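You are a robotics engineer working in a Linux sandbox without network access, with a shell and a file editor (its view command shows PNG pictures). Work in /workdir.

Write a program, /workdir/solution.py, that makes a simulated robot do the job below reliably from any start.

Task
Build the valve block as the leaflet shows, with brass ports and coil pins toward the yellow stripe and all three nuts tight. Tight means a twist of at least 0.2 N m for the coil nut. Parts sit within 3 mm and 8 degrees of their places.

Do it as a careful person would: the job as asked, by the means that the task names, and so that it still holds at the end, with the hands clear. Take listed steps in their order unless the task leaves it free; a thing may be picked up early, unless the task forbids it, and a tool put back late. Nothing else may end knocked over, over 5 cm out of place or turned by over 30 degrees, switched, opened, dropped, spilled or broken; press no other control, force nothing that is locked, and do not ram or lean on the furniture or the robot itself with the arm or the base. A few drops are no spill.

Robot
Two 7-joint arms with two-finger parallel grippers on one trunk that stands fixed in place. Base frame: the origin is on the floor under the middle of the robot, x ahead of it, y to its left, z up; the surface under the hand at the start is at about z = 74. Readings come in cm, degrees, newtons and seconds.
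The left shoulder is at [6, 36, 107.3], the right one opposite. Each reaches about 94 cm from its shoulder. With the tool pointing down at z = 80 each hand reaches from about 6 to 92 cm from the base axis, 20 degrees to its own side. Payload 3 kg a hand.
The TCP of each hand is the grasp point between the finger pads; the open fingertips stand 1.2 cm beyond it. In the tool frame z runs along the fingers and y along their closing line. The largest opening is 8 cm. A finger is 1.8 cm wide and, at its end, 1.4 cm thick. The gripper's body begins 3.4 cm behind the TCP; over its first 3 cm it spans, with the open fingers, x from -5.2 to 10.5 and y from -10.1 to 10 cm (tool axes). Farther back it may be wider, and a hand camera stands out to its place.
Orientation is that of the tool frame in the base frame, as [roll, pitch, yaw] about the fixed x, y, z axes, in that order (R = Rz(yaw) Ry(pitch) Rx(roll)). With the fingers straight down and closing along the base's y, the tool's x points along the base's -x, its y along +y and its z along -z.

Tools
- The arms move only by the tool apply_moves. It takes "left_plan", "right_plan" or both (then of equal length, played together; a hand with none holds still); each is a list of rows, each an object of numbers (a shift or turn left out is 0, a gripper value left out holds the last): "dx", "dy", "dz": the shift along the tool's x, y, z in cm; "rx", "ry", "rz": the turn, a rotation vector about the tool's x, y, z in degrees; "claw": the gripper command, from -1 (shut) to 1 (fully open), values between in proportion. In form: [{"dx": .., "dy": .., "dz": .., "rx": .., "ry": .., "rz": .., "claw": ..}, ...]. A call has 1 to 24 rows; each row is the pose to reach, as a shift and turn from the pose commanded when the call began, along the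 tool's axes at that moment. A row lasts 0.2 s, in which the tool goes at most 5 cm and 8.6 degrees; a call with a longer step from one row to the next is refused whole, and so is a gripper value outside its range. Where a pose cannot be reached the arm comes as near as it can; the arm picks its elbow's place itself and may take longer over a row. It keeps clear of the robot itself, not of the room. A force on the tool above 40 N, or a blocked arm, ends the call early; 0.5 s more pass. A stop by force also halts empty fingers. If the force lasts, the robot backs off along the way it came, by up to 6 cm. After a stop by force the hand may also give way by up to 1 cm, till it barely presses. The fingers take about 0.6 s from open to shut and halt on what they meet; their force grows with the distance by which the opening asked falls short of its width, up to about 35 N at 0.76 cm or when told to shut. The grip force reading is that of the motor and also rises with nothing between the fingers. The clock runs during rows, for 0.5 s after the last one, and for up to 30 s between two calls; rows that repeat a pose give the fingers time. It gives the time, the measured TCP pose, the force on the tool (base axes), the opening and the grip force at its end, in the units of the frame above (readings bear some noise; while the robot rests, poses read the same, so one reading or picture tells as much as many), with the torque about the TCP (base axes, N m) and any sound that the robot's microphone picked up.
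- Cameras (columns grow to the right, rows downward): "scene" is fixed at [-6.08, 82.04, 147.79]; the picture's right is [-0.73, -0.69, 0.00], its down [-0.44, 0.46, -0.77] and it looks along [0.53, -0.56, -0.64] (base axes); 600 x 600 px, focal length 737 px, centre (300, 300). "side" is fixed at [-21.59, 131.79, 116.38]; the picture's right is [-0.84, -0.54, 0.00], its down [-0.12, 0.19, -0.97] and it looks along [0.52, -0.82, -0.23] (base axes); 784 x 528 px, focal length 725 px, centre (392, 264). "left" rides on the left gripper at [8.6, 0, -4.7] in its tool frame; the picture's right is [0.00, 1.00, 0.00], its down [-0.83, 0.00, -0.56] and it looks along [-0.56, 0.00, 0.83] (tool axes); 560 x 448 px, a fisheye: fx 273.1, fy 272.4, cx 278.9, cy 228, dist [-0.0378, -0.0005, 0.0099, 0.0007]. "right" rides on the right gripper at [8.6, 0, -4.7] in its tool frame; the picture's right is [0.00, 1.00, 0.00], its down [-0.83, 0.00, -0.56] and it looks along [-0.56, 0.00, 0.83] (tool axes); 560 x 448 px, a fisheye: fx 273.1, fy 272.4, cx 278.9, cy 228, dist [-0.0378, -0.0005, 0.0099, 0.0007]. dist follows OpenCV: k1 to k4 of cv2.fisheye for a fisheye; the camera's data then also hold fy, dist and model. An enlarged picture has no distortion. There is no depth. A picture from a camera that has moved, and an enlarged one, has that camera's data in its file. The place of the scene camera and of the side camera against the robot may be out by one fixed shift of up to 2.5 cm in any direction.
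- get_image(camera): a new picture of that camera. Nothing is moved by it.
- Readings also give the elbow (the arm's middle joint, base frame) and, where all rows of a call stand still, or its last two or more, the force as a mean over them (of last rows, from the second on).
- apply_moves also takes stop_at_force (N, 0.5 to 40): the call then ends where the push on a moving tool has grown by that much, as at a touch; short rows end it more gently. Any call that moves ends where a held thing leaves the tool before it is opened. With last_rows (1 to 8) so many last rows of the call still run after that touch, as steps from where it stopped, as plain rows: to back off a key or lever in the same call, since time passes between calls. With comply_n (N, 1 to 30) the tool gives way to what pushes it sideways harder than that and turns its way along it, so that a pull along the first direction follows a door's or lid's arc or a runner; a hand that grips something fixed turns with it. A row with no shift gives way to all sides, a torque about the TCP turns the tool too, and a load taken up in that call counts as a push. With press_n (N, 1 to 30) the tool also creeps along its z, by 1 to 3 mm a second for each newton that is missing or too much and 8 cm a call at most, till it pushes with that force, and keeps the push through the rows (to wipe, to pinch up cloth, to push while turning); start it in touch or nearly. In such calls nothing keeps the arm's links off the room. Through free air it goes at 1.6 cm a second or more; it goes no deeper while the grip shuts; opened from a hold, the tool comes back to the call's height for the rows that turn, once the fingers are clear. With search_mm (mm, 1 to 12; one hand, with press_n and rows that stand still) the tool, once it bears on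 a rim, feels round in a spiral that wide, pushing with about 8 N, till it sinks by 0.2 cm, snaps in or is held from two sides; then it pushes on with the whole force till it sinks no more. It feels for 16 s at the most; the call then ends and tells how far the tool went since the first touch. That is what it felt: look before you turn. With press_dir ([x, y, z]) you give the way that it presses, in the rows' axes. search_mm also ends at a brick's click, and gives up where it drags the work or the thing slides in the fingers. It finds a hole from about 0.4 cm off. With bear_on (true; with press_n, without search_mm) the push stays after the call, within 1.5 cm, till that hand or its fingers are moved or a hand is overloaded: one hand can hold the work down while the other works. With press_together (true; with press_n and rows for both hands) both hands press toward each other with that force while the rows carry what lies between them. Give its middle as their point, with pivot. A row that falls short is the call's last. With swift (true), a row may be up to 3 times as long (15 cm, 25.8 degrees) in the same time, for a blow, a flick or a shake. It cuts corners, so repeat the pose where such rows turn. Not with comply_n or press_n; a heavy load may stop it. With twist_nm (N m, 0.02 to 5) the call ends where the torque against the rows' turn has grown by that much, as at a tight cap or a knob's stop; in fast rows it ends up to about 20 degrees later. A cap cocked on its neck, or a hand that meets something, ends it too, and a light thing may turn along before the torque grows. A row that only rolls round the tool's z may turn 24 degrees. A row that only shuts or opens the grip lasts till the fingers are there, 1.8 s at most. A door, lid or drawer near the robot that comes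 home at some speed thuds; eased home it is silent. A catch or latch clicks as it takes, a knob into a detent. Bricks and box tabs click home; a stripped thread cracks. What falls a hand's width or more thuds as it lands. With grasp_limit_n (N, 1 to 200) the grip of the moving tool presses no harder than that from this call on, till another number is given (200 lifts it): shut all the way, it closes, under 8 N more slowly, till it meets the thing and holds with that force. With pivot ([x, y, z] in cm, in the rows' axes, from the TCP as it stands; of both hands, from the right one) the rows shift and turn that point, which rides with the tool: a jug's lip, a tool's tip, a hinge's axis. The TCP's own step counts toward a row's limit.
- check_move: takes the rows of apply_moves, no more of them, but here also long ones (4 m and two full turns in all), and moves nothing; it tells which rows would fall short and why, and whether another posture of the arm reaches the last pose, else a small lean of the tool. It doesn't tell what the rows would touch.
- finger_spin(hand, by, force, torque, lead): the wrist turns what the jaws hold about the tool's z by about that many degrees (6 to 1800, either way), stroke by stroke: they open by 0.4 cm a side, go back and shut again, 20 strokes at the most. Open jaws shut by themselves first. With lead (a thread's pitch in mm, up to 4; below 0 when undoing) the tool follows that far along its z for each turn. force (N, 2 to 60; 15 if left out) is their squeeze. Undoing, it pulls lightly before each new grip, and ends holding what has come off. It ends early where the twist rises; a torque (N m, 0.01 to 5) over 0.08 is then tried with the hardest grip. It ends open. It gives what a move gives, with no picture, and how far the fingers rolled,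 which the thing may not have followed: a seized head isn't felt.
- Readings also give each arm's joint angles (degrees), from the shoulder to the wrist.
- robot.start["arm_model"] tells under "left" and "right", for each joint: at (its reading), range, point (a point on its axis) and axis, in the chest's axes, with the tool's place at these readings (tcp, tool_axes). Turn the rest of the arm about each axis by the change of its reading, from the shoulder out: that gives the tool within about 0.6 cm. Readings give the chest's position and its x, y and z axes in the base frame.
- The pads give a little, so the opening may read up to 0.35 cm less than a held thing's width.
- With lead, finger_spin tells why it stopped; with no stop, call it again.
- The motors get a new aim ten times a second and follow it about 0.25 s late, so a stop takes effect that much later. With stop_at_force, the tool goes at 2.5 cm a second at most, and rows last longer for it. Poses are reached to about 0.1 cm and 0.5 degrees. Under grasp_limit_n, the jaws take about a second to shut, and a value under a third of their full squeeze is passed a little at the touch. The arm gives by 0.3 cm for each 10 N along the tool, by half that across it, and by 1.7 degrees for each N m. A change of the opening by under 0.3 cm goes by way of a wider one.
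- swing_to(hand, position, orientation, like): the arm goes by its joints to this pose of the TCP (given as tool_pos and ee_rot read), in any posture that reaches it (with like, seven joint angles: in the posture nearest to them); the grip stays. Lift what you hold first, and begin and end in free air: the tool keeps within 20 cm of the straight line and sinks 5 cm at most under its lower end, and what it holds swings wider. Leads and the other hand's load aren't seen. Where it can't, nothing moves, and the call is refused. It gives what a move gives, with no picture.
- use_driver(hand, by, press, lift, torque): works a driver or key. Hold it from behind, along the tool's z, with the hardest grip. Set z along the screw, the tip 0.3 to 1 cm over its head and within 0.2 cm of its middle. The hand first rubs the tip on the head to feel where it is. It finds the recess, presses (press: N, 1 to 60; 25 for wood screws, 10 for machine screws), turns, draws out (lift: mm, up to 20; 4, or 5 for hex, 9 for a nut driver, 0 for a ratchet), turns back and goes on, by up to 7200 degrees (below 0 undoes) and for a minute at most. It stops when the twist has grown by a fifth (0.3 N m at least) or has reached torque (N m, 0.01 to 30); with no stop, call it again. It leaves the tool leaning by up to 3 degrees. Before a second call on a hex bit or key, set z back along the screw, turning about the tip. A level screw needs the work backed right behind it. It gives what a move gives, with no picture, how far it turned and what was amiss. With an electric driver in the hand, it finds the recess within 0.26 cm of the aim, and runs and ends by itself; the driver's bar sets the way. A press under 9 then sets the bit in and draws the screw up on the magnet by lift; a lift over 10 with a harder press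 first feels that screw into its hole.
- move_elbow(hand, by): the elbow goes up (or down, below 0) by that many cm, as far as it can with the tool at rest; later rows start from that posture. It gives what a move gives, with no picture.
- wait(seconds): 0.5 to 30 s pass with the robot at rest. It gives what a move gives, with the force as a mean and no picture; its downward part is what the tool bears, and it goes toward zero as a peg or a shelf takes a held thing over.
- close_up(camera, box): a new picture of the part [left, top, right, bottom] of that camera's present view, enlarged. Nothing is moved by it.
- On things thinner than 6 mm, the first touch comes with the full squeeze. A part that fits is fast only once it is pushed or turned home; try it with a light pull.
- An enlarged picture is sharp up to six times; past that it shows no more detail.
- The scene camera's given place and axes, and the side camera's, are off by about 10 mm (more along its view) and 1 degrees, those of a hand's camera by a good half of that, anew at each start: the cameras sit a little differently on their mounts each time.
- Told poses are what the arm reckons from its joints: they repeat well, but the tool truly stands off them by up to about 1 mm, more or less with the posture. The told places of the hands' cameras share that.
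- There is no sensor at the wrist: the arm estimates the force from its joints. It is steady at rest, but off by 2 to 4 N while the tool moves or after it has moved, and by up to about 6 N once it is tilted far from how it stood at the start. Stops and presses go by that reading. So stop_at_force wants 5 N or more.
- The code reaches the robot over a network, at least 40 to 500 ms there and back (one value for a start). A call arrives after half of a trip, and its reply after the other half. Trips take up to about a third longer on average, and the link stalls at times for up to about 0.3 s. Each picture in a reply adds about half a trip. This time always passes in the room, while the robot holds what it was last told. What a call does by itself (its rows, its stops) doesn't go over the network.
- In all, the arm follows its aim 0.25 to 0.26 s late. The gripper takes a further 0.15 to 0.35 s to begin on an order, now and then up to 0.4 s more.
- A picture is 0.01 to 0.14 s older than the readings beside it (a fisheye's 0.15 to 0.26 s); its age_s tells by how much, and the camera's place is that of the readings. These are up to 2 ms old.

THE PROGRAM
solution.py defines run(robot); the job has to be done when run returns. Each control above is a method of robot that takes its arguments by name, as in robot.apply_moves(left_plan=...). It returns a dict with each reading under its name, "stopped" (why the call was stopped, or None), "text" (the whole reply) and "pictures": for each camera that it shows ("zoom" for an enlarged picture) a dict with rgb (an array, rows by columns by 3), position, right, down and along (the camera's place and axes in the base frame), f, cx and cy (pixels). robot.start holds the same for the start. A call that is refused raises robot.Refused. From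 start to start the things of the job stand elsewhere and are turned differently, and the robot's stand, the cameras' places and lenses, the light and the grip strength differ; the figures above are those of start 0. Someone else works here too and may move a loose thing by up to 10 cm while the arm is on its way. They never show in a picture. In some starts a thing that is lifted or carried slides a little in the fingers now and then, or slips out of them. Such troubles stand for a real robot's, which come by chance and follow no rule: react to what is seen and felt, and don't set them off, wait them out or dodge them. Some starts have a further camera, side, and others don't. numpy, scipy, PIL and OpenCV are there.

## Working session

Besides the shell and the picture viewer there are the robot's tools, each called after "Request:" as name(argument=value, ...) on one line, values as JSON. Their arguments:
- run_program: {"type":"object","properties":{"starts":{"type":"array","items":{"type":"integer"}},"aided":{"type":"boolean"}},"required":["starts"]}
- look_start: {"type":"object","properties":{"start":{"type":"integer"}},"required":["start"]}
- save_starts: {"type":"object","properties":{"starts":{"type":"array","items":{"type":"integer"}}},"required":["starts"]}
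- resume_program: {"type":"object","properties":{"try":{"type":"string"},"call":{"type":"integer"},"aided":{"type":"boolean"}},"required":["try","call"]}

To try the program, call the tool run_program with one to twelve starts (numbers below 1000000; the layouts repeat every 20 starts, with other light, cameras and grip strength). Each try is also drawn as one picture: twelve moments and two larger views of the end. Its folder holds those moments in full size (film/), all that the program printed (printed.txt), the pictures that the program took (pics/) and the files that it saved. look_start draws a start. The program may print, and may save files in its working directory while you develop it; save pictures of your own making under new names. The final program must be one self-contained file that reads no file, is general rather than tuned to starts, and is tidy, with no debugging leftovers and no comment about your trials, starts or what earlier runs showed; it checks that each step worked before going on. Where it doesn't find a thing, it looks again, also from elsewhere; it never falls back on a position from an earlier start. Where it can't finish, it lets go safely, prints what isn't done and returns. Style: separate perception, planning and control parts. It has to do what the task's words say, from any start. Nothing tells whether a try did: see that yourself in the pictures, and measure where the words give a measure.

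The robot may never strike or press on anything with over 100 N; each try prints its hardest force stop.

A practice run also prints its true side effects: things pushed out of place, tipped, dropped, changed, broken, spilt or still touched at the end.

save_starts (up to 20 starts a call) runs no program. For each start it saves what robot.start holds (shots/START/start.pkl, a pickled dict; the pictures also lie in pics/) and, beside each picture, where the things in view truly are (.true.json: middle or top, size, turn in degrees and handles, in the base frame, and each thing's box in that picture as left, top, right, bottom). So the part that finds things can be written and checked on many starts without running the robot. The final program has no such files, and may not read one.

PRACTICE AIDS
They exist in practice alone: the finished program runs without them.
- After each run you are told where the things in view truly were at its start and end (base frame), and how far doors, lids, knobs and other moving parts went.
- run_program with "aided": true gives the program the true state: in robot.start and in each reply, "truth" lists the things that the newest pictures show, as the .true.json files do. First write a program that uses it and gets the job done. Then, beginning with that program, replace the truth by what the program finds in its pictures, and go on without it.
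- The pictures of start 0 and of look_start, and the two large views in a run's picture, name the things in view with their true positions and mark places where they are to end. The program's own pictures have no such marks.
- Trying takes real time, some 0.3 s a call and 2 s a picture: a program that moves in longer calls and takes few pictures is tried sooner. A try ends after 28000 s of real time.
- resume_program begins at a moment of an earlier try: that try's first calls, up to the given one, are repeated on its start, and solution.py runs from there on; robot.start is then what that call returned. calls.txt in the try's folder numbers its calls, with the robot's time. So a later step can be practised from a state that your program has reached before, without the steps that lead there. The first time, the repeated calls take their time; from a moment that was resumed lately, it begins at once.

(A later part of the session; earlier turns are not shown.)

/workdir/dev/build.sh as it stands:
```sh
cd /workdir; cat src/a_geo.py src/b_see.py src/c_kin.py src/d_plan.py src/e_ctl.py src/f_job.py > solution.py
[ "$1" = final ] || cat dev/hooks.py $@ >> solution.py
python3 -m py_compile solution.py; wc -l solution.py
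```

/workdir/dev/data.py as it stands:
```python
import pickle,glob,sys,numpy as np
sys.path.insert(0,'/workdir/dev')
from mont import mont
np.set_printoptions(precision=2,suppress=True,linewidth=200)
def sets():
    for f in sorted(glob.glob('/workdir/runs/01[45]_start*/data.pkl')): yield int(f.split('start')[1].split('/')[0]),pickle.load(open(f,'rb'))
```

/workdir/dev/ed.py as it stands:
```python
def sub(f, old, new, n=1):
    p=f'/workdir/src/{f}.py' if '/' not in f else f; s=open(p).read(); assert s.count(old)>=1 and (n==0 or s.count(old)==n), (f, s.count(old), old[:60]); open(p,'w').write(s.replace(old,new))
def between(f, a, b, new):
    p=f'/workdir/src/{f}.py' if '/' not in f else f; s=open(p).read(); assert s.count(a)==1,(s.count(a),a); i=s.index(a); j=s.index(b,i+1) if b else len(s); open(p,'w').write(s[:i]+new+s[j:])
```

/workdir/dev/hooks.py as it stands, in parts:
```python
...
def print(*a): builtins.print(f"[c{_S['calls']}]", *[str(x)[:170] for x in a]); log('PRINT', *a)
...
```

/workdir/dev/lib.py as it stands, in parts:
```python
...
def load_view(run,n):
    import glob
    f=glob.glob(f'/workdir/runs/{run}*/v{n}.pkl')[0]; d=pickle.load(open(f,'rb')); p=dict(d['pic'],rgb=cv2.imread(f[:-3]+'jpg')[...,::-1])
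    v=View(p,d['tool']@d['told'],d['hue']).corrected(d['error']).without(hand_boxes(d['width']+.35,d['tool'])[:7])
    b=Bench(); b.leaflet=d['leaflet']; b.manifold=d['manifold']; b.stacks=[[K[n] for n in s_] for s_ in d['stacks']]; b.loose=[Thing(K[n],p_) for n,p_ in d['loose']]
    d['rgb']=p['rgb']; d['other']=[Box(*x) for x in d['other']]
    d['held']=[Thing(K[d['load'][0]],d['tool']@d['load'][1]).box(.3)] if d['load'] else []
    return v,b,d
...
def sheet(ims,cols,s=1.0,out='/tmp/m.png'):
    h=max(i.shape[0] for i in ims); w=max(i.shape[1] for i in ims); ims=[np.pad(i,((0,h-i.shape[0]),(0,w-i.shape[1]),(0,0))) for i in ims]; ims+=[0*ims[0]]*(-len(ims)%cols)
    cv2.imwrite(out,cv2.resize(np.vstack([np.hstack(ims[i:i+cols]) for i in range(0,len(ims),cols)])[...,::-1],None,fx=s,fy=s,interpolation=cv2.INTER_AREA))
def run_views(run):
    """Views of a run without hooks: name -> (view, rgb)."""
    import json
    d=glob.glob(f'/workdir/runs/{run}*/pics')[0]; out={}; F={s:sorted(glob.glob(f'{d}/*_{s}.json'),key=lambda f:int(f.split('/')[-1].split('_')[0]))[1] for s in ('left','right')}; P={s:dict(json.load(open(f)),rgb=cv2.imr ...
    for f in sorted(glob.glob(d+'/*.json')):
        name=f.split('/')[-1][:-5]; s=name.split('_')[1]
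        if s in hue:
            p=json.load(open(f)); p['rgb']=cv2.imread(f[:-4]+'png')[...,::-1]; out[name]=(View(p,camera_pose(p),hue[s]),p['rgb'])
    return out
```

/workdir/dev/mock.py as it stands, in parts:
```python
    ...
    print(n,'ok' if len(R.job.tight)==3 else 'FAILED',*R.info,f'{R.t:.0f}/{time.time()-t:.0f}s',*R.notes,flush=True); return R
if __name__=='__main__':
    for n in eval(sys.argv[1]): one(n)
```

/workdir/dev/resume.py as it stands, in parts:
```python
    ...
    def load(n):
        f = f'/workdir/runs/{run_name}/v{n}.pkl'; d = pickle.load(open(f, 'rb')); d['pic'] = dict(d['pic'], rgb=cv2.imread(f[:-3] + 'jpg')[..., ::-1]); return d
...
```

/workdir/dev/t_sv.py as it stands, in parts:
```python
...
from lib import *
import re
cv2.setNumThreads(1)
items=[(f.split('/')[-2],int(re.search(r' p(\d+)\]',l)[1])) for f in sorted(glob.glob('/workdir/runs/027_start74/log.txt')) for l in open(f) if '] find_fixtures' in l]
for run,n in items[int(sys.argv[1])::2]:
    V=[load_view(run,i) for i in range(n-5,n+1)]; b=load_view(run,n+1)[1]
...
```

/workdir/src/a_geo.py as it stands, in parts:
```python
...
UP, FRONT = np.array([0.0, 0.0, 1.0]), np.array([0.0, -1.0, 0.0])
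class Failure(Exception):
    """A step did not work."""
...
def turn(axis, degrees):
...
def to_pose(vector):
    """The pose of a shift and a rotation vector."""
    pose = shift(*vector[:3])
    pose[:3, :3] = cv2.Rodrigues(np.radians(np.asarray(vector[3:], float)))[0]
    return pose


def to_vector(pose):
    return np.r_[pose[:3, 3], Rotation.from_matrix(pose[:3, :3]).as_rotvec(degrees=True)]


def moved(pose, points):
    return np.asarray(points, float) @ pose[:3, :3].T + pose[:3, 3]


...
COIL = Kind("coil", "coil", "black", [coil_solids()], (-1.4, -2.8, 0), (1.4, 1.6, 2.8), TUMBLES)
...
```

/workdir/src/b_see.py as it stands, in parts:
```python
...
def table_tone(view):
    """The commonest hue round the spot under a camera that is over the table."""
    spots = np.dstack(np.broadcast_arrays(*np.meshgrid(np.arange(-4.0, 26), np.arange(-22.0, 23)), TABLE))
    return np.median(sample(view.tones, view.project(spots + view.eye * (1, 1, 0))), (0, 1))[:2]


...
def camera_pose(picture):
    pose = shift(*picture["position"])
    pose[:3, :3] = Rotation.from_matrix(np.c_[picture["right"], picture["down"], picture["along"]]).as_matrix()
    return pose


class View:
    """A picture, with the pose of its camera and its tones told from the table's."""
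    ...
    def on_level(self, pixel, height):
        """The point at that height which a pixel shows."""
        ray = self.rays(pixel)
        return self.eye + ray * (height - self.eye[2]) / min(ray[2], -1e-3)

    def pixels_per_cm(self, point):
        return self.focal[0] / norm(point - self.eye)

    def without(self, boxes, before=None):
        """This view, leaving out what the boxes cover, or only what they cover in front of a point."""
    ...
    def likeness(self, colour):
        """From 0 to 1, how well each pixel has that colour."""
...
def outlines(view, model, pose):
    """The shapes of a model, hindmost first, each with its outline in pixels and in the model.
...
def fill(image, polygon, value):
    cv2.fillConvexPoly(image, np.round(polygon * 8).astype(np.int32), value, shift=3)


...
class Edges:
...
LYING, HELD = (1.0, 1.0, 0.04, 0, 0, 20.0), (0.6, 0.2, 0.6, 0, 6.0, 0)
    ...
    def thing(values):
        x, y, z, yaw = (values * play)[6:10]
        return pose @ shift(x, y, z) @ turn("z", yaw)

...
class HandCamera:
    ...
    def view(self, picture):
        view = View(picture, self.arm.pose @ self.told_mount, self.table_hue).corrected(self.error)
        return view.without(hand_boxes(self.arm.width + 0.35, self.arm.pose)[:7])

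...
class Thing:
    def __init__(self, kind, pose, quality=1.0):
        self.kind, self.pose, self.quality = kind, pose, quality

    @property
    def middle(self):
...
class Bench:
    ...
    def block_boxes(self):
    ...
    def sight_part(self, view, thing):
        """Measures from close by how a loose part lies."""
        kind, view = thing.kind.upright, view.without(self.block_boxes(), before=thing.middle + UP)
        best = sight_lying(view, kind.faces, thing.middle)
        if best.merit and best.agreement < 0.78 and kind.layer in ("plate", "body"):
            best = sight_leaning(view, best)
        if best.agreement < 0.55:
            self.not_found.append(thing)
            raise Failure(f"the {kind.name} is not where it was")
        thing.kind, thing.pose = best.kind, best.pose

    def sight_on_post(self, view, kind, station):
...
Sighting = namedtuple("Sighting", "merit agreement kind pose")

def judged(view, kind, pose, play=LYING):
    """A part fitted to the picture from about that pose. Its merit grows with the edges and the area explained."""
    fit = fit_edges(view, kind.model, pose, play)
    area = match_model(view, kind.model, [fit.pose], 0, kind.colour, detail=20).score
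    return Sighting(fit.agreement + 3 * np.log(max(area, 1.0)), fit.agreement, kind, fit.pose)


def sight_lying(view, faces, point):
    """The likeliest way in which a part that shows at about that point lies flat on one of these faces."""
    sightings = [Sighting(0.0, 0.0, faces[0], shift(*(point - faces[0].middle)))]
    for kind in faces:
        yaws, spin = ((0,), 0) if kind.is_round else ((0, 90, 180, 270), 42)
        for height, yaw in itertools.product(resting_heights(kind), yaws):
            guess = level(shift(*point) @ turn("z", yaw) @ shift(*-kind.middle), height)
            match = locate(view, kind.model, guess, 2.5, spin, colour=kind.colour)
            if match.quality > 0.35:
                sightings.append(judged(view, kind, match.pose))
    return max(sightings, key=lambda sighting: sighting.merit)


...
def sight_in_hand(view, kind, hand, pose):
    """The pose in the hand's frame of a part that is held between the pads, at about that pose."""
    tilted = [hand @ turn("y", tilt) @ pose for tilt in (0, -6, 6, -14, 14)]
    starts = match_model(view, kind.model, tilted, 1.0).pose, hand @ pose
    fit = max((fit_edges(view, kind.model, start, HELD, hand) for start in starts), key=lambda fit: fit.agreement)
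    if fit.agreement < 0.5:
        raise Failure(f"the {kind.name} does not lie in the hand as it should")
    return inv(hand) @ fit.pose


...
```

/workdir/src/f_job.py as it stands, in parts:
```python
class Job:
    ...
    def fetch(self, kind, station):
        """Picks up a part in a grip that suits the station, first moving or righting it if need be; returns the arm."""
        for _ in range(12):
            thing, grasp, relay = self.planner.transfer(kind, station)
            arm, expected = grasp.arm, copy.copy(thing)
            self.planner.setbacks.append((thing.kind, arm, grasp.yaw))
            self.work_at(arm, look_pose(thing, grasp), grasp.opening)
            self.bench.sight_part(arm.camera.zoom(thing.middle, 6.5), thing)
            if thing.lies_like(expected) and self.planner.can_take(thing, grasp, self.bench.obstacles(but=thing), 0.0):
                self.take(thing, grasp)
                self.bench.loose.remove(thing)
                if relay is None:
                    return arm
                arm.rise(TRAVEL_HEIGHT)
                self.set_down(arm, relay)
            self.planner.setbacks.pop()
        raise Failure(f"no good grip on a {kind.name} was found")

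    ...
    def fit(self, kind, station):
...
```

View /tmp/a.png

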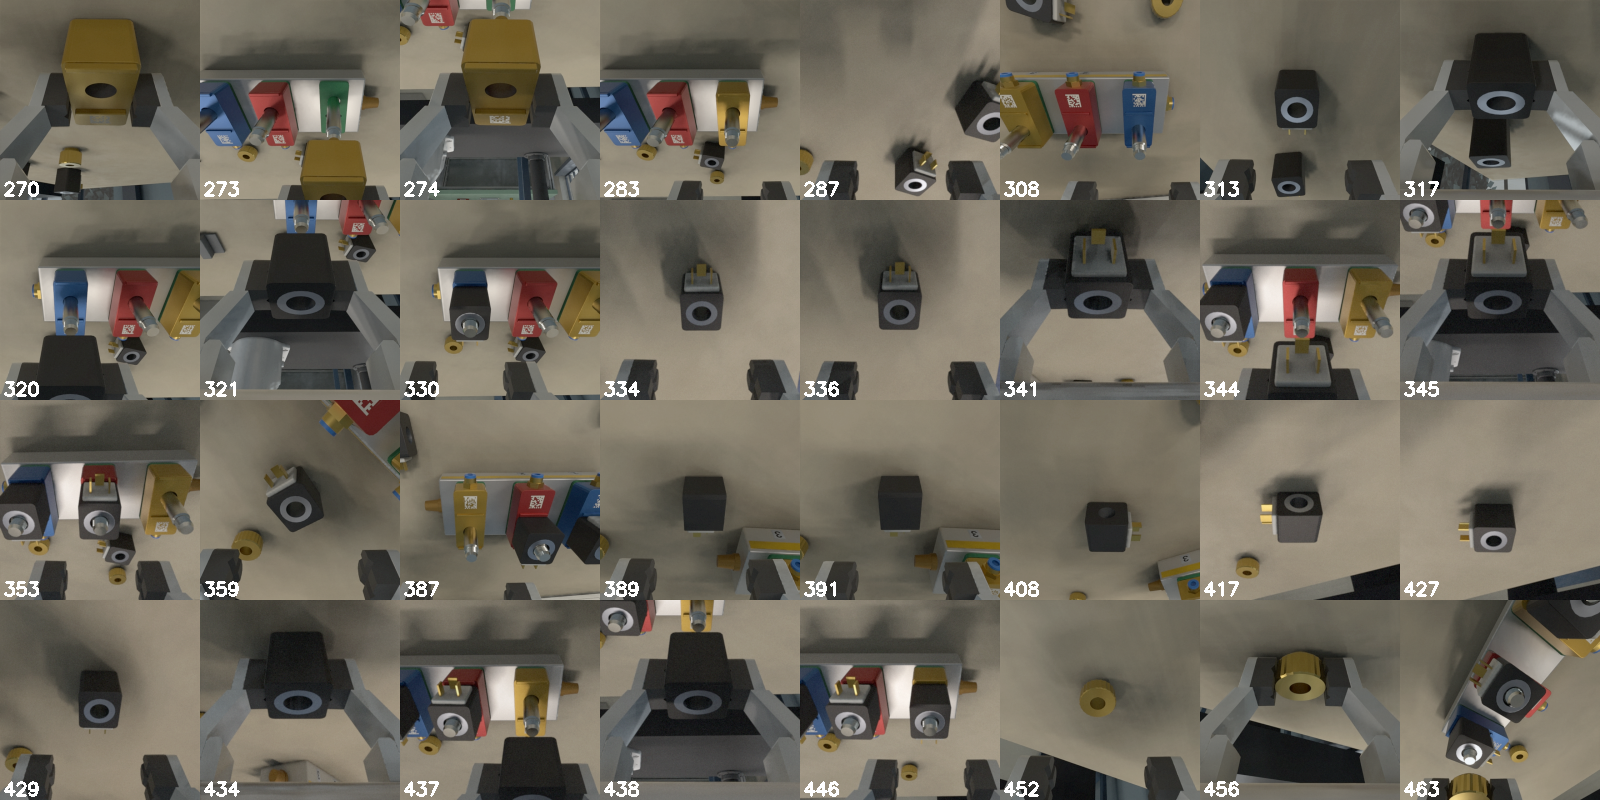

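View /tmp/b.png

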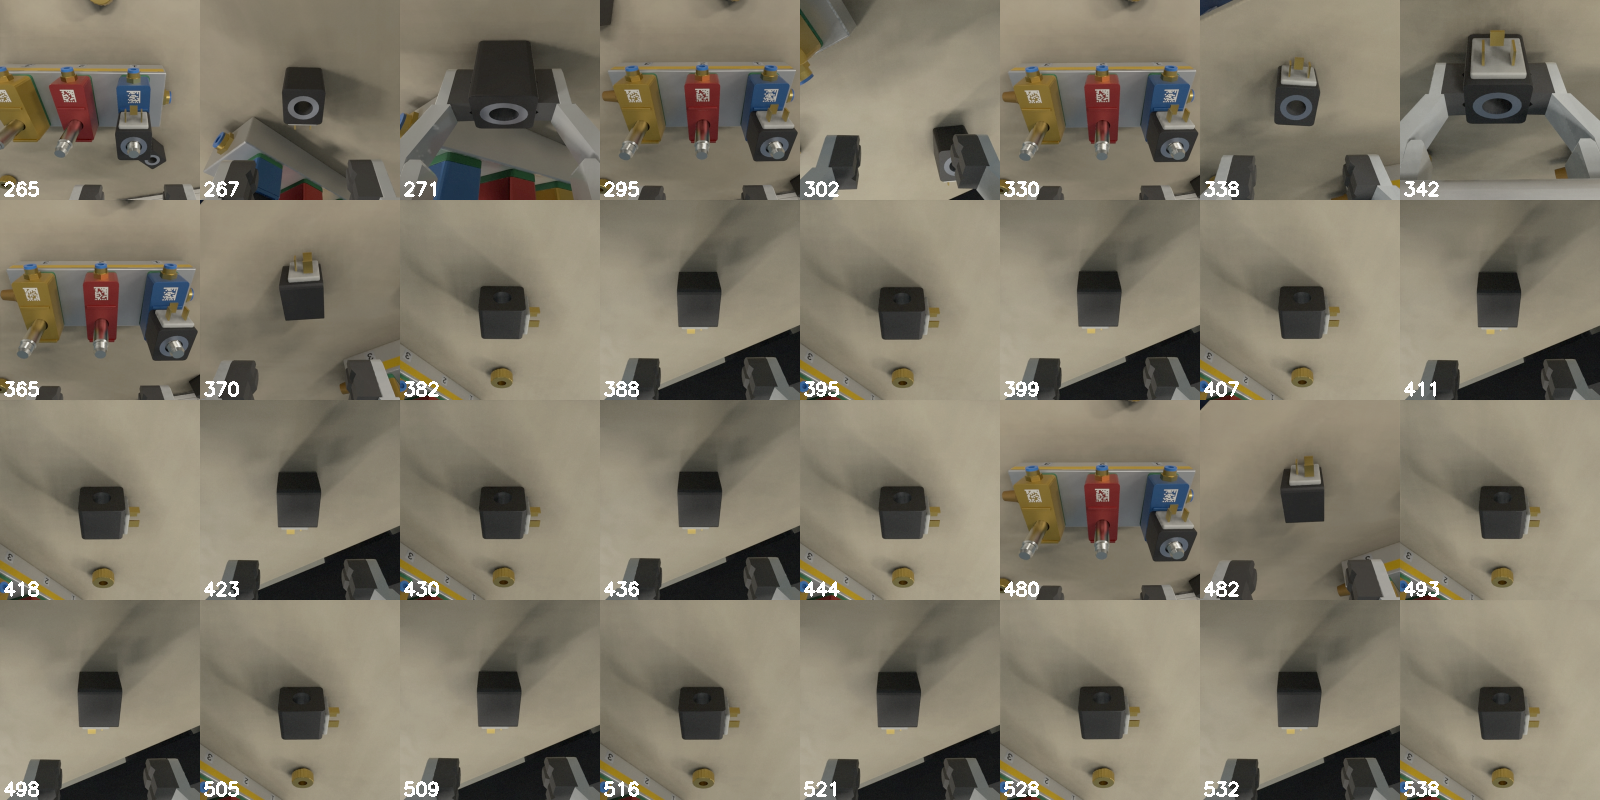

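```bash
cd /workdir/dev; sed -n '/^def coil_solids/,/^def nut/p' ../src/a_geo.py; grep -n "^TUMBLES" ../src/a_geo.py; sed -n '/^def match_model/,/^def search/p' ../src/b_see.py | sed -n '18,62p'; cat > t_c.py <<'E'
from lib import *
import json
def rv(run,nums):
    d=glob.glob(f'/workdir/runs/{run}*/pics')[0]; F={s:sorted(glob.glob(f'{d}/*_{s}.json'),key=lambda f:int(f.split('/')[-1].split('_')[0]))[1] for s in ('left','right')}; P={s:dict(json.load(open(f)),rgb=cv2.imread(f[:-4]+'png')[...,::-1]) for s,f in F.items()}; hue={s:table_tone(View(p,camera_pose(p),0.)) for s,p in P.items()}
    for n in nums:
        f=glob.glob(f'{d}/{n:03d}_*zoom*.json')[0]; p=json.load(open(f)); p['rgb']=cv2.imread(f[:-4]+'png')[...,::-1]; yield n,View(p,camera_pose(p),hue[f.split('/')[-1].split('_')[1]]),p['rgb']
if __name__=='__main__':
  J=judged; S=[]
  def judged(*a): r=J(*a); S.append(r); return r
  import lib; lib.judged=judged; ims=[]
  for run,nums in (('054_start4017',(334,336)),('054_start4011',(370,382,388))):
    for n,v,rgb in rv(run,nums):
        S.clear(); pt=v.on_level((280,280),75.4); b=sight_lying(v,COIL.faces,pt); print(n,pt)
        for s in sorted(S,key=lambda s:-s.merit)[:6]: print(f'   {s.merit:.2f} {s.agreement:.2f}',COIL.faces.index(s.kind),to_vector(s.pose)[[0,1,5]])
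        ims+=[rgb[130:430,130:430]]+[np.dstack([v.likeness(c)[130:430,130:430]*255]*3).astype('u1') for c in ('black','grey','brass','table')]
  sheet(ims,5,.7)
E
python3 t_c.py
```

```text
def coil_solids():
    marks = [Mark(ring((0, 0, 2.8), 2.1), "grey", 2.0), Mark(ring((0, 0, 2.8), 1.3), "black"),
             Mark(ring((0, 0, 0), 1.3), "black", normal=-UP)]
    return [Solid(slab((-1.4, -1.6, 0), (1.4, 1.6, 2.8), 0.35), "black", marks=marks),
            Solid(corners((-1.1, -1.9, 0.3), (1.1, -1.6, 2.5)), "white", 0.0),
            Solid(corners((-0.7, -2.8, 0.6), (0.7, -1.9, 1.9)), None, 0.0)]


def nut_solids():
244:TUMBLES = [("y", 180), ("y", 90), ("y", -90), ("x", -90)]
    votes = [np.pad(vote * shown, border) for vote in votes + ([reduced(view.likeness(colour))] if colour else [])]
    matches = [Match(0.0, 0.0, poses[0])]
    for pose in poses:
        shapes = [(shape, (pixels + 0.5) / shrink - 0.5 + border) for shape, pixels, _ in outlines(view, model, pose)]
        every = np.concatenate([pixels for _, pixels in shapes])
        low, high = every.min(0).astype(int) - rim, every.max(0).astype(int) + rim + 2
        if low.min() < reach or (high + reach > votes[0].shape[::-1]).any():
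            continue
        labels = np.zeros((high - low)[::-1], np.uint8)
        for shape, pixels in shapes:
            fill(labels, pixels - low, (names + [None]).index(shape.colour) + 1)
        masks = [labels == index + 1 for index in range(len(names) + 1)]
        templates = masks[:-1] + [1.5 * layer for layer in edge_directions(0.2 * np.dstack(masks))]
        most = sum(mask.sum() for mask in masks[:-1]) + np.hypot(*templates[-2:]).sum()
        distance = cv2.distanceTransform((labels == 0).astype(np.uint8), cv2.DIST_L2, 3)
        templates.append(-0.5 * ((distance > 1) & (distance <= rim)))
        window = np.s_[low[1] - reach:high[1] + reach, low[0] - reach:high[0] + reach]
        scores = sum(cv2.matchTemplate(vote[window], template.astype(np.float32), cv2.TM_CCORR)
                     for vote, template in zip(votes, templates))
        _, best, _, where = cv2.minMaxLoc(scores)
        centre = moved(pose, middle)
        target = view.on_level(view.project(centre) + (np.array(where) - reach) * shrink, centre[2])
        matches.append(Match(best * (shrink / scale) ** 2, best / most, shift(*(target - centre)) @ pose))
    return max(matches, key=lambda match: match.score)


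def locate(view, model, pose, radius, spin, depth=0.0, **options):
    """The best match within a radius of a pose, turned by up to `spin` and nearer or farther by up to `depth`."""
    middle, steps = middle_of(model), int(np.ceil(spin / 12))
    for _ in range(2):
        ray = view.eye - moved(pose, middle)
        poses = [shift(*ray / norm(ray) * nearer) @ pose @ shift(*middle) @ turn("z", yaw) @ shift(*-middle)
                 for yaw in sorted(np.linspace(-spin, spin, 2 * steps + 1), key=abs)
                 for nearer in sorted(set(np.linspace(-depth, depth, 5)), key=abs)]
        match = match_model(view, model, poses, radius, **options)
        pose, radius, depth = match.pose, max(0.5, radius / 3), depth * 0.4
        spin, steps = 0.6 * spin / max(steps, 1), min(steps, 2)
    return match


def search(view, kind, height):
Traceback (most recent call last):
  File "/workdir/dev/t_c.py", line 12, in <module>
    for n,v,rgb in rv(run,nums):
                   ~~^^^^^^^^^^
  File "/workdir/dev/t_c.py", line 6, in rv
    f=glob.glob(f'{d}/{n:03d}_*zoom*.json')[0]; p=json.load(open(f)); p['rgb']=cv2.imread(f[:-4]+'png')[...,::-1]; yield n,View(p,camera_pose(p),hue[f.split('/')[-1].split('_')[1]]),p['rgb']
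                                                                                                                                                 ~~~^^^^^^^^^^^^^^^^^^^^^^^^^^^^^^^^
KeyError: 'zoom.json'
```

View /tmp/m.png

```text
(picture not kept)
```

```bash
cd /workdir/dev; grep -E "^ *33[3-6]" ../runs/054_start4017/calls.txt | cut -c1-150; python3 - <<'E'
s=open('t_c.py').read()
s=s.replace("hue[f.split('/')[-1].split('_')[1]]","hue[side(d,n)]").replace("def rv(","import re\ndef side(d,n):\n    l=[l for l in open(d+'/../calls.txt') if re.match(rf'\\s*{n}\\b',l)][0]; return 'left' if 'left' in l else 'right'\ndef rv(")
open('t_c.py','w').write(s)
E
python3 t_c.py
```

```text
333 784.5 s get_image
334 786.7 s apply_moves
335 787.0 s get_image
336 789.1 s apply_moves
334 [ 42.87 -14.98  75.4 ]
   8.44 0.89 0 [ 42.82 -14.84 168.7 ]
   8.38 0.96 0 [ 42.82 -14.84 -11.22]
   7.88 0.90 1 [ 42.82 -14.86 -11.33]
   7.72 0.79 1 [ 42.82 -14.87 168.86]
   7.61 0.71 2 [ 42.87 -14.71 168.52]
   7.61 0.71 3 [ 42.87 -14.71 168.52]
336 [ 42.74 -14.87  75.4 ]
   8.53 0.91 0 [ 42.82 -14.86 168.54]
   8.44 0.99 0 [ 42.82 -14.86 -11.38]
   7.92 0.93 1 [ 42.82 -14.88 -11.55]
   7.87 0.80 1 [ 42.82 -14.89 168.5 ]
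   7.71 0.71 3 [ 42.86 -14.73 168.41]
   7.71 0.71 2 [ 42.86 -14.73 168.41]
370 [33.75 -4.42 75.4 ]
   7.76 0.44 1 [  33.35   -3.61 -124.79]
   7.76 0.44 1 [  33.35   -3.61 -124.77]
   7.69 0.62 2 [  33.52   -3.72 -124.42]
   7.49 0.62 3 [  33.52   -3.72 -124.43]
   7.39 0.34 2 [  33.43   -3.82 -130.  ]
   7.39 0.34 3 [  33.43   -3.82 -130.  ]
382 [31.88 -4.05 75.4 ]
   8.18 0.50 3 [  32.4    -2.89 -124.25]
   8.06 0.50 2 [32.4  -2.89 55.71]
   7.99 0.57 2 [ 32.31  -3.25 144.6 ]
   7.99 0.57 2 [ 32.31  -3.25 144.62]
   7.99 0.57 3 [ 32.31  -3.25 144.6 ]
   7.99 0.57 3 [ 32.31  -3.25 144.62]
388 [32.75 -3.78 75.4 ]
   7.24 0.48 2 [  32.75   -3.74 -124.32]
   7.15 0.36 1 [  33.13   -4.   -124.74]
   7.14 0.36 1 [  33.13   -4.   -124.69]
   7.14 0.30 3 [  32.94   -3.67 -131.24]
   7.14 0.32 3 [  32.91   -3.67 -130.61]
   7.14 0.30 2 [  32.94   -3.67 -131.24]
```

View /tmp/m.png

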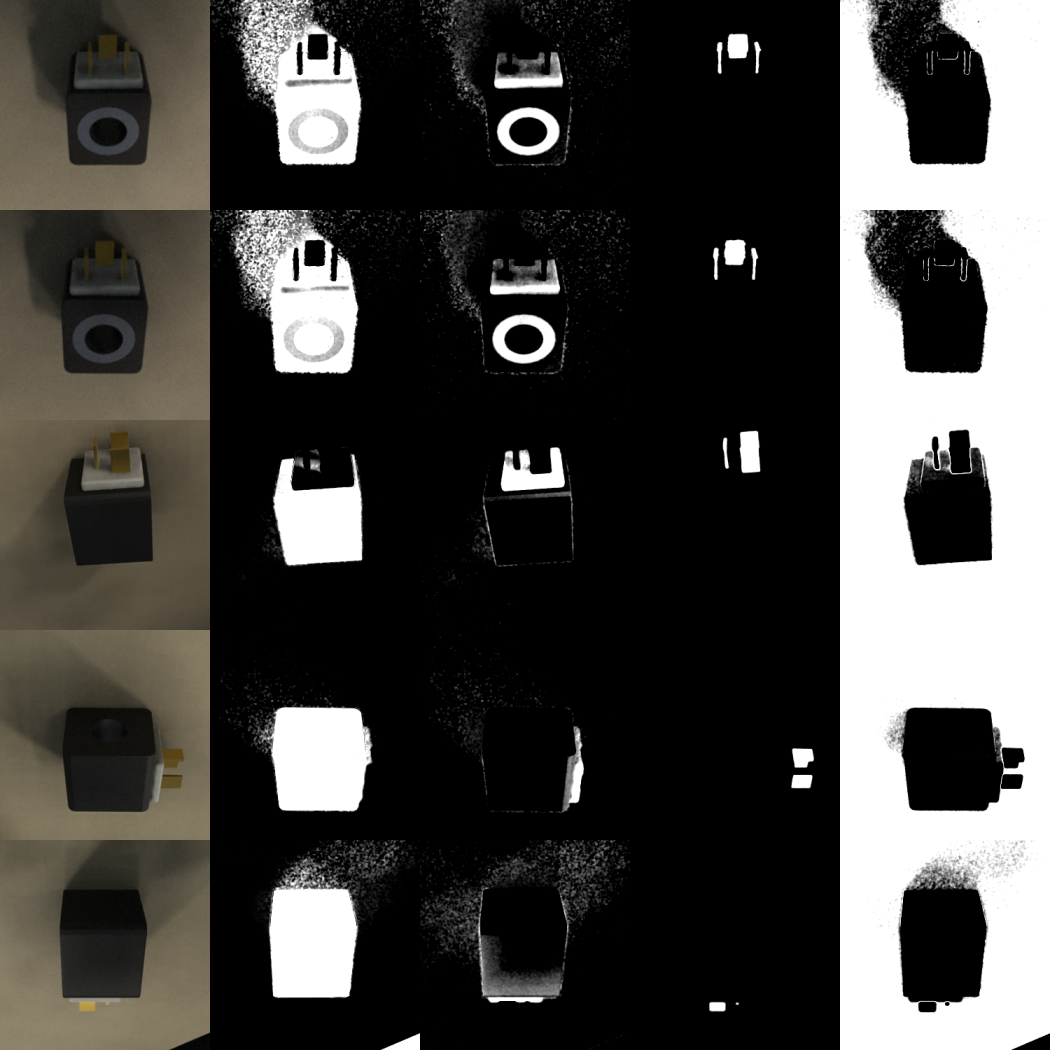

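```bash
cd /workdir/dev; cat > e1.py <<'E'
from ed import *
sub('b_see','''def judged(view, kind, pose, play=LYING):
''','''def pin_evidence(view, kind, pose):
    """How well the brass bears out a coil's pose: its area on the pins counts for it, that on the case against it."""
    if kind.upright is not COIL:
        return 0.0
    pins, case = np.zeros((2, *view.hidden.shape), np.uint8)
    for shape, pixels, _ in outlines(view, kind.model, pose):
        fill(pins, pixels, int(shape.colour is None))
        fill(case, pixels, int(shape.colour == "black"))
    brass = view.likeness("brass") * (view.hidden == 0) / view.pixels_per_cm(moved(pose, kind.middle)) ** 2
    return min(0.2, (brass * pins).sum()) - min(0.5, (brass * case).sum())


def judged(view, kind, pose, play=LYING):
''')
sub('b_see','''    return Sighting(fit.agreement + 3 * np.log(max(area, 1.0)), fit.agreement, kind, fit.pose)
''','''    merit = fit.agreement + 3 * np.log(max(area, 1.0)) + pin_evidence(view, kind, fit.pose)
    return Sighting(merit, fit.agreement, kind, fit.pose)
''')
sub('b_see','''def sight_lying(view, faces, point):
    """The likeliest way in which a part that shows at about that point lies flat on one of these faces."""
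''','''def sight_lying(view, faces, point, favoured=None):
    """The likeliest way in which a part that shows at about that point lies flat on one of these faces.

    From some sides two faces look alike; then the favoured one is taken.
    """
''')
sub('b_see','''    return max(sightings, key=lambda sighting: sighting.merit)
''','''    return max(sightings, key=lambda sighting: sighting.merit + 0.25 * (sighting.kind is favoured))
''')
sub('b_see','''sight_lying(view, kind.faces, thing.middle)''','''sight_lying(view, kind.faces, thing.middle, thing.kind if thing.seen_tumbled else None)''')
sub('b_see','''        thing.kind, thing.pose = best.kind, best.pose
''','''        thing.kind, thing.pose, thing.seen_tumbled = best.kind, best.pose, best.kind is not kind
''')
sub('b_see','''        self.kind, self.pose, self.quality = kind, pose, quality
''','''        self.kind, self.pose, self.quality = kind, pose, quality
        self.seen_tumbled = False
''')
sub('b_see','''    if fit.agreement < 0.5:
        raise Failure(f"the {kind.name} does not lie in the hand''','''    if fit.agreement < 0.5 or pin_evidence(view, kind, fit.pose) < -0.35:
        raise Failure(f"the {kind.name} does not lie in the hand''')
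E
python3 e1.py; cat > t_c2.py <<'E'
from lib import *
import re,sys
mode=sys.argv[1]; t0=time.time(); R=[]
for f in sorted(glob.glob('/workdir/runs/0[2-4]*/log.txt'))[::-1]:
    run=f.split('/')[3]; T=open(f).read()
    if mode=='lying':
        for n,vec in re.findall(r'p(\d+)\] sight_part -> None coil@\[([^\]]*)\]',T):
            try: v,b,d=load_view(run,int(n))
            except Exception: continue
            p=to_pose(np.array(vec.split(),float)); v=v.without(b.block_boxes(),before=moved(p,COIL.middle)+UP)
            R.append((pin_evidence(v,COIL,p),pin_evidence(v,COIL,p@turn('z',180)),max(pin_evidence(v,COIL,p@turn('z',a)) for a in (90,270)),moved(inv(p),v.eye)[1],run,n))
    else:
        for n,vec in re.findall(r'p(\d+)\] sight_in_hand -> \[([^\]]*)\]',T):
            try: d=pickle.load(open(f'/workdir/runs/{run}/v{n}.pkl','rb'))
            except Exception: continue
            if not d['load'] or d['load'][0]!='coil': continue
            v,b,d=load_view(run,int(n)); p=d['tool']@to_pose(np.array(vec.split(),float))
            R.append((pin_evidence(v,COIL,p),pin_evidence(v,COIL,p@turn('z',180)),0,moved(inv(p),v.eye)[1],run,n))
    if time.time()-t0>40: break
for name,S in (('toward',[r for r in R if r[3]<0]),('away',[r for r in R if r[3]>=0])):
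    A=np.array([r[:3] for r in S]); print(mode,name,len(S),'true',np.percentile(A[:,0],(0,5,50,100)),'flipped',np.percentile(A[:,1],(0,50,95,100)),'side',np.percentile(A[:,2],(0,50,95,100)),sorted((round(r[0]-r[1],2),*r[4:]) for r in S)[:3])
E
python3 t_c2.py lying & python3 t_c2.py hand; wait; python3 t_c.py | awk 'NR%7==1||NR%7==2||NR%7==3||NR%7==4'
```

```text
hand toward 106 true [0.12 0.19 0.2  0.2 ] flipped [-0.5  -0.5  -0.5  -0.39] side [0. 0. 0. 0.] [(np.float64(0.59), '020_start58', '61'), (np.float64(0.59), '034_start178', '61'), (np.float64(0.62), '034_start137', '56')]
hand away 112 true [-0.07 -0.04 -0.    0.  ] flipped [-0.07  0.    0.2   0.2 ] side [0. 0. 0. 0.] [(np.float64(-0.25), '034_start171', '61'), (np.float64(-0.24), '020_start42', '89'), (np.float64(-0.24), '020_start50', '60')]
lying toward 54 true [0.19 0.2  0.2  0.2 ] flipped [-0.5  -0.37 -0.21 -0.  ] side [-0.5  -0.21 -0.1   0.  ] [(np.float64(0.2), '034_start116', '77'), (np.float64(0.32), '034_start178', '58'), (np.float64(0.4), '034_start137', '58')]
lying away 55 true [0.01 0.01 0.02 0.2 ] flipped [-0.  0.  0.  0.] side [-0.01  0.    0.    0.  ] [(np.float64(0.01), '026_start43', '63'), (np.float64(0.01), '026_start61', '67'), (np.float64(0.01), '026_start67', '54')]
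334 [ 42.87 -14.98  75.4 ]
   8.58 0.96 0 [ 42.82 -14.84 -11.22]
   8.10 0.89 0 [ 42.82 -14.84 168.7 ]
   8.08 0.90 1 [ 42.82 -14.86 -11.33]
336 [ 42.74 -14.87  75.4 ]
   8.64 0.99 0 [ 42.82 -14.86 -11.38]
   8.22 0.91 0 [ 42.82 -14.86 168.54]
   8.12 0.93 1 [ 42.82 -14.88 -11.55]
370 [33.75 -4.42 75.4 ]
   7.96 0.44 1 [  33.35   -3.61 -124.79]
   7.96 0.44 1 [  33.35   -3.61 -124.77]
   7.89 0.62 2 [  33.52   -3.72 -124.42]
382 [31.88 -4.05 75.4 ]
   8.38 0.50 3 [  32.4    -2.89 -124.25]
   8.18 0.40 1 [  32.5    -2.95 -124.37]
   8.06 0.50 2 [32.4  -2.89 55.71]
388 [32.75 -3.78 75.4 ]
   7.29 0.36 1 [  33.13   -4.   -124.74]
   7.28 0.36 1 [  33.13   -4.   -124.69]
   7.26 0.30 3 [  32.94   -3.67 -131.24]
```

```bash
cd /workdir/dev; cat > e1.py <<'E'
from ed import *
sub('b_see','0.25 * (sighting.kind is favoured)','0.2 * (sighting.kind is favoured)')
sub('f_job','''            self.planner.setbacks.pop()
''','''            if thing.kind is expected.kind or not expected.seen_tumbled:
                self.planner.setbacks.pop()
''')
E
python3 e1.py; cd ..; sh dev/build.sh
```

```text
2115 solution.py
```

Request:
run_program(starts=[4011,4017])

```text
start 4011: the program ran to its end; ended at 1553 s after 715 calls; force stops 0; side effects: none; picture: runs/055_start4011/film.png
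truly, at the start (base frame, cm): valve manifold middle [47.8, 1.1, 78.5], turned -96.0 degrees; seal plate middle [44.8, 41.9, 75.6], turned -91.0 degrees; valve body middle [51.9, 32.3, 75.2], turned -16.0 degrees; solenoid coil middle [30.2, 8.1, 75.4], turned 136.0 degrees; seal plate middle [44.7, 35.7, 75.6], turned -91.0 degrees; valve body middle [45.6, 51.1, 75.2], turned 93.0 degrees; solenoid coil middle [57.2, 8.3, 75.4], turned -50.0 degrees; seal plate middle [44.6, 29.5, 75.6], turned -91.0 degrees; valve body middle [59.9, 38.0, 75.2], turned -22.0 degrees; solenoid coil middle [38.1, -6.0, 75.4], turned -122.0 degrees; coil nut middle [38.7, 5.4, 74.7], turned -58.0 degrees; coil nut middle [39.7, -18.9, 74.7], turned 165.0 degrees; coil nut middle [63.3, -17.5, 74.7], turned -73.0 degrees; leaflet middle [78.2, 23.1, 87.3], turned -80.0 degrees; seal rest middle [44.7, 35.7, 74.7], turned -91.0 degrees
truly, at the end (base frame, cm): valve manifold middle [47.8, 1.0, 78.5], turned -99.0 degrees; seal plate middle [47.1, -3.8, 77.0], turned -98.0 degrees; valve body middle [48.3, 7.1, 78.4], turned -100.0 degrees; solenoid coil middle [49.2, 7.0, 80.8], turned -100.0 degrees; seal plate middle [48.8, 7.0, 77.0], turned -99.0 degrees; valve body middle [47.6, 1.7, 78.4], turned -99.0 degrees; solenoid coil middle [48.3, 1.6, 80.8], turned -100.0 degrees; seal plate middle [47.9, 1.6, 77.0], turned -98.0 degrees; valve body middle [46.7, -3.8, 78.4], turned -99.0 degrees; solenoid coil middle [47.5, -3.9, 80.8], turned -99.0 degrees; coil nut middle [48.9, 1.5, 82.9], turned 146.0 degrees; coil nut middle [48.1, -4.0, 82.9], turned 11.0 degrees; coil nut middle [49.7, 6.9, 82.9], turned 147.0 degrees; blue plug middle [34.0, 64.5, 74.7], turned -90.0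 degrees; blue plug middle [34.0, 70.5, 74.7], turned -90.0 degrees; blue air hose middle [46.0, 67.5, 74.3]
[c119] Station 1: the left arm stopped: stopped in row 8 (left hand): the held thing left the tool; the commanded pose is now the measured one.
[c344] Station 2: the right arm stopped: stopped in row 8 (right hand): the held thing left the tool; the commanded pose is now the measured one.
END [4, 4, 4] {0, 1, 2} 1900s real

start 4017: the program ran to its end; ended at 1500 s after 642 calls; force stops 0; side effects: none; picture: runs/055_start4017/film.png
truly, at the start (base frame, cm): valve manifold middle [59.2, 16.1, 78.5], turned -91.0 degrees; seal plate middle [49.0, 49.0, 75.6], turned -86.0 degrees; valve body middle [82.1, 45.5, 75.2], turned -158.0 degrees; solenoid coil middle [46.7, -6.9, 75.4], turned -19.0 degrees; seal plate middle [49.4, 42.8, 75.6], turned -86.0 degrees; valve body middle [67.6, 24.3, 75.2], turned 13.0 degrees; solenoid coil middle [49.8, -15.3, 75.4], turned 5.0 degrees; seal plate middle [49.9, 36.6, 75.6], turned -86.0 degrees; valve body middle [71.1, 7.3, 75.2], turned -33.0 degrees; solenoid coil middle [50.4, 14.9, 75.4], turned 162.0 degrees; coil nut middle [50.6, 24.7, 74.7], turned -86.0 degrees; coil nut middle [43.5, 14.4, 74.7], turned 140.0 degrees; coil nut middle [58.2, -5.4, 74.7], turned 81.0 degrees; leaflet middle [89.8, 15.8, 87.3], turned -84.0 degrees; seal rest middle [49.4, 42.8, 74.7], turned -86.0 degrees
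truly, at the end (base frame, cm): valve manifold middle [59.6, 16.1, 78.5], turned -92.0 degrees; seal plate middle [59.4, 11.2, 77.0], turned -93.0 degrees; valve body middle [59.4, 22.1, 78.4], turned -93.0 degrees; solenoid coil middle [60.0, 16.7, 80.8], turned -94.0 degrees; seal plate middle [59.6, 16.6, 77.0], turned -93.0 degrees; valve body middle [59.2, 16.7, 78.4], turned -93.0 degrees; solenoid coil middle [60.2, 22.1, 80.8], turned -90.0 degrees; seal plate middle [59.8, 22.1, 77.0], turned -92.0 degrees; valve body middle [59.0, 11.2, 78.4], turned -93.0 degrees; solenoid coil middle [59.8, 11.2, 80.8], turned -91.0 degrees; coil nut middle [60.4, 11.1, 82.9], turned 142.0 degrees; coil nut middle [60.6, 16.6, 82.9], turned -29.0 degrees; coil nut middle [60.8, 22.1, 82.9], turned -56.0 degrees; blue plug middle [44.0, 69.5, 74.7], turned -90.0 degrees; blue plug middle [44.0, 75.5, 74.7], turned -90.0 degrees; green plug middle [44.0, 81.5, 74.7], turned -90.0 degrees
[c261] Station 1: the left arm stopped: stopped in row 1 (left hand): the held thing left the tool; the commanded pose is now the measured one.
[c294] Station 1: the left arm stopped: stopped in row 7 (left hand): the held thing left the tool; the commanded pose is now the measured one.
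END [4, 4, 4] {0, 1, 2} 1820s real
```

```bash
cd /workdir; sh dev/build.sh final; awk 'length>120' solution.py; grep -nE "open\(|pickle|truth|hooks" solution.py | head -3; cp solution.py dev/final_v5.py
```

```text
2048 solution.py
```

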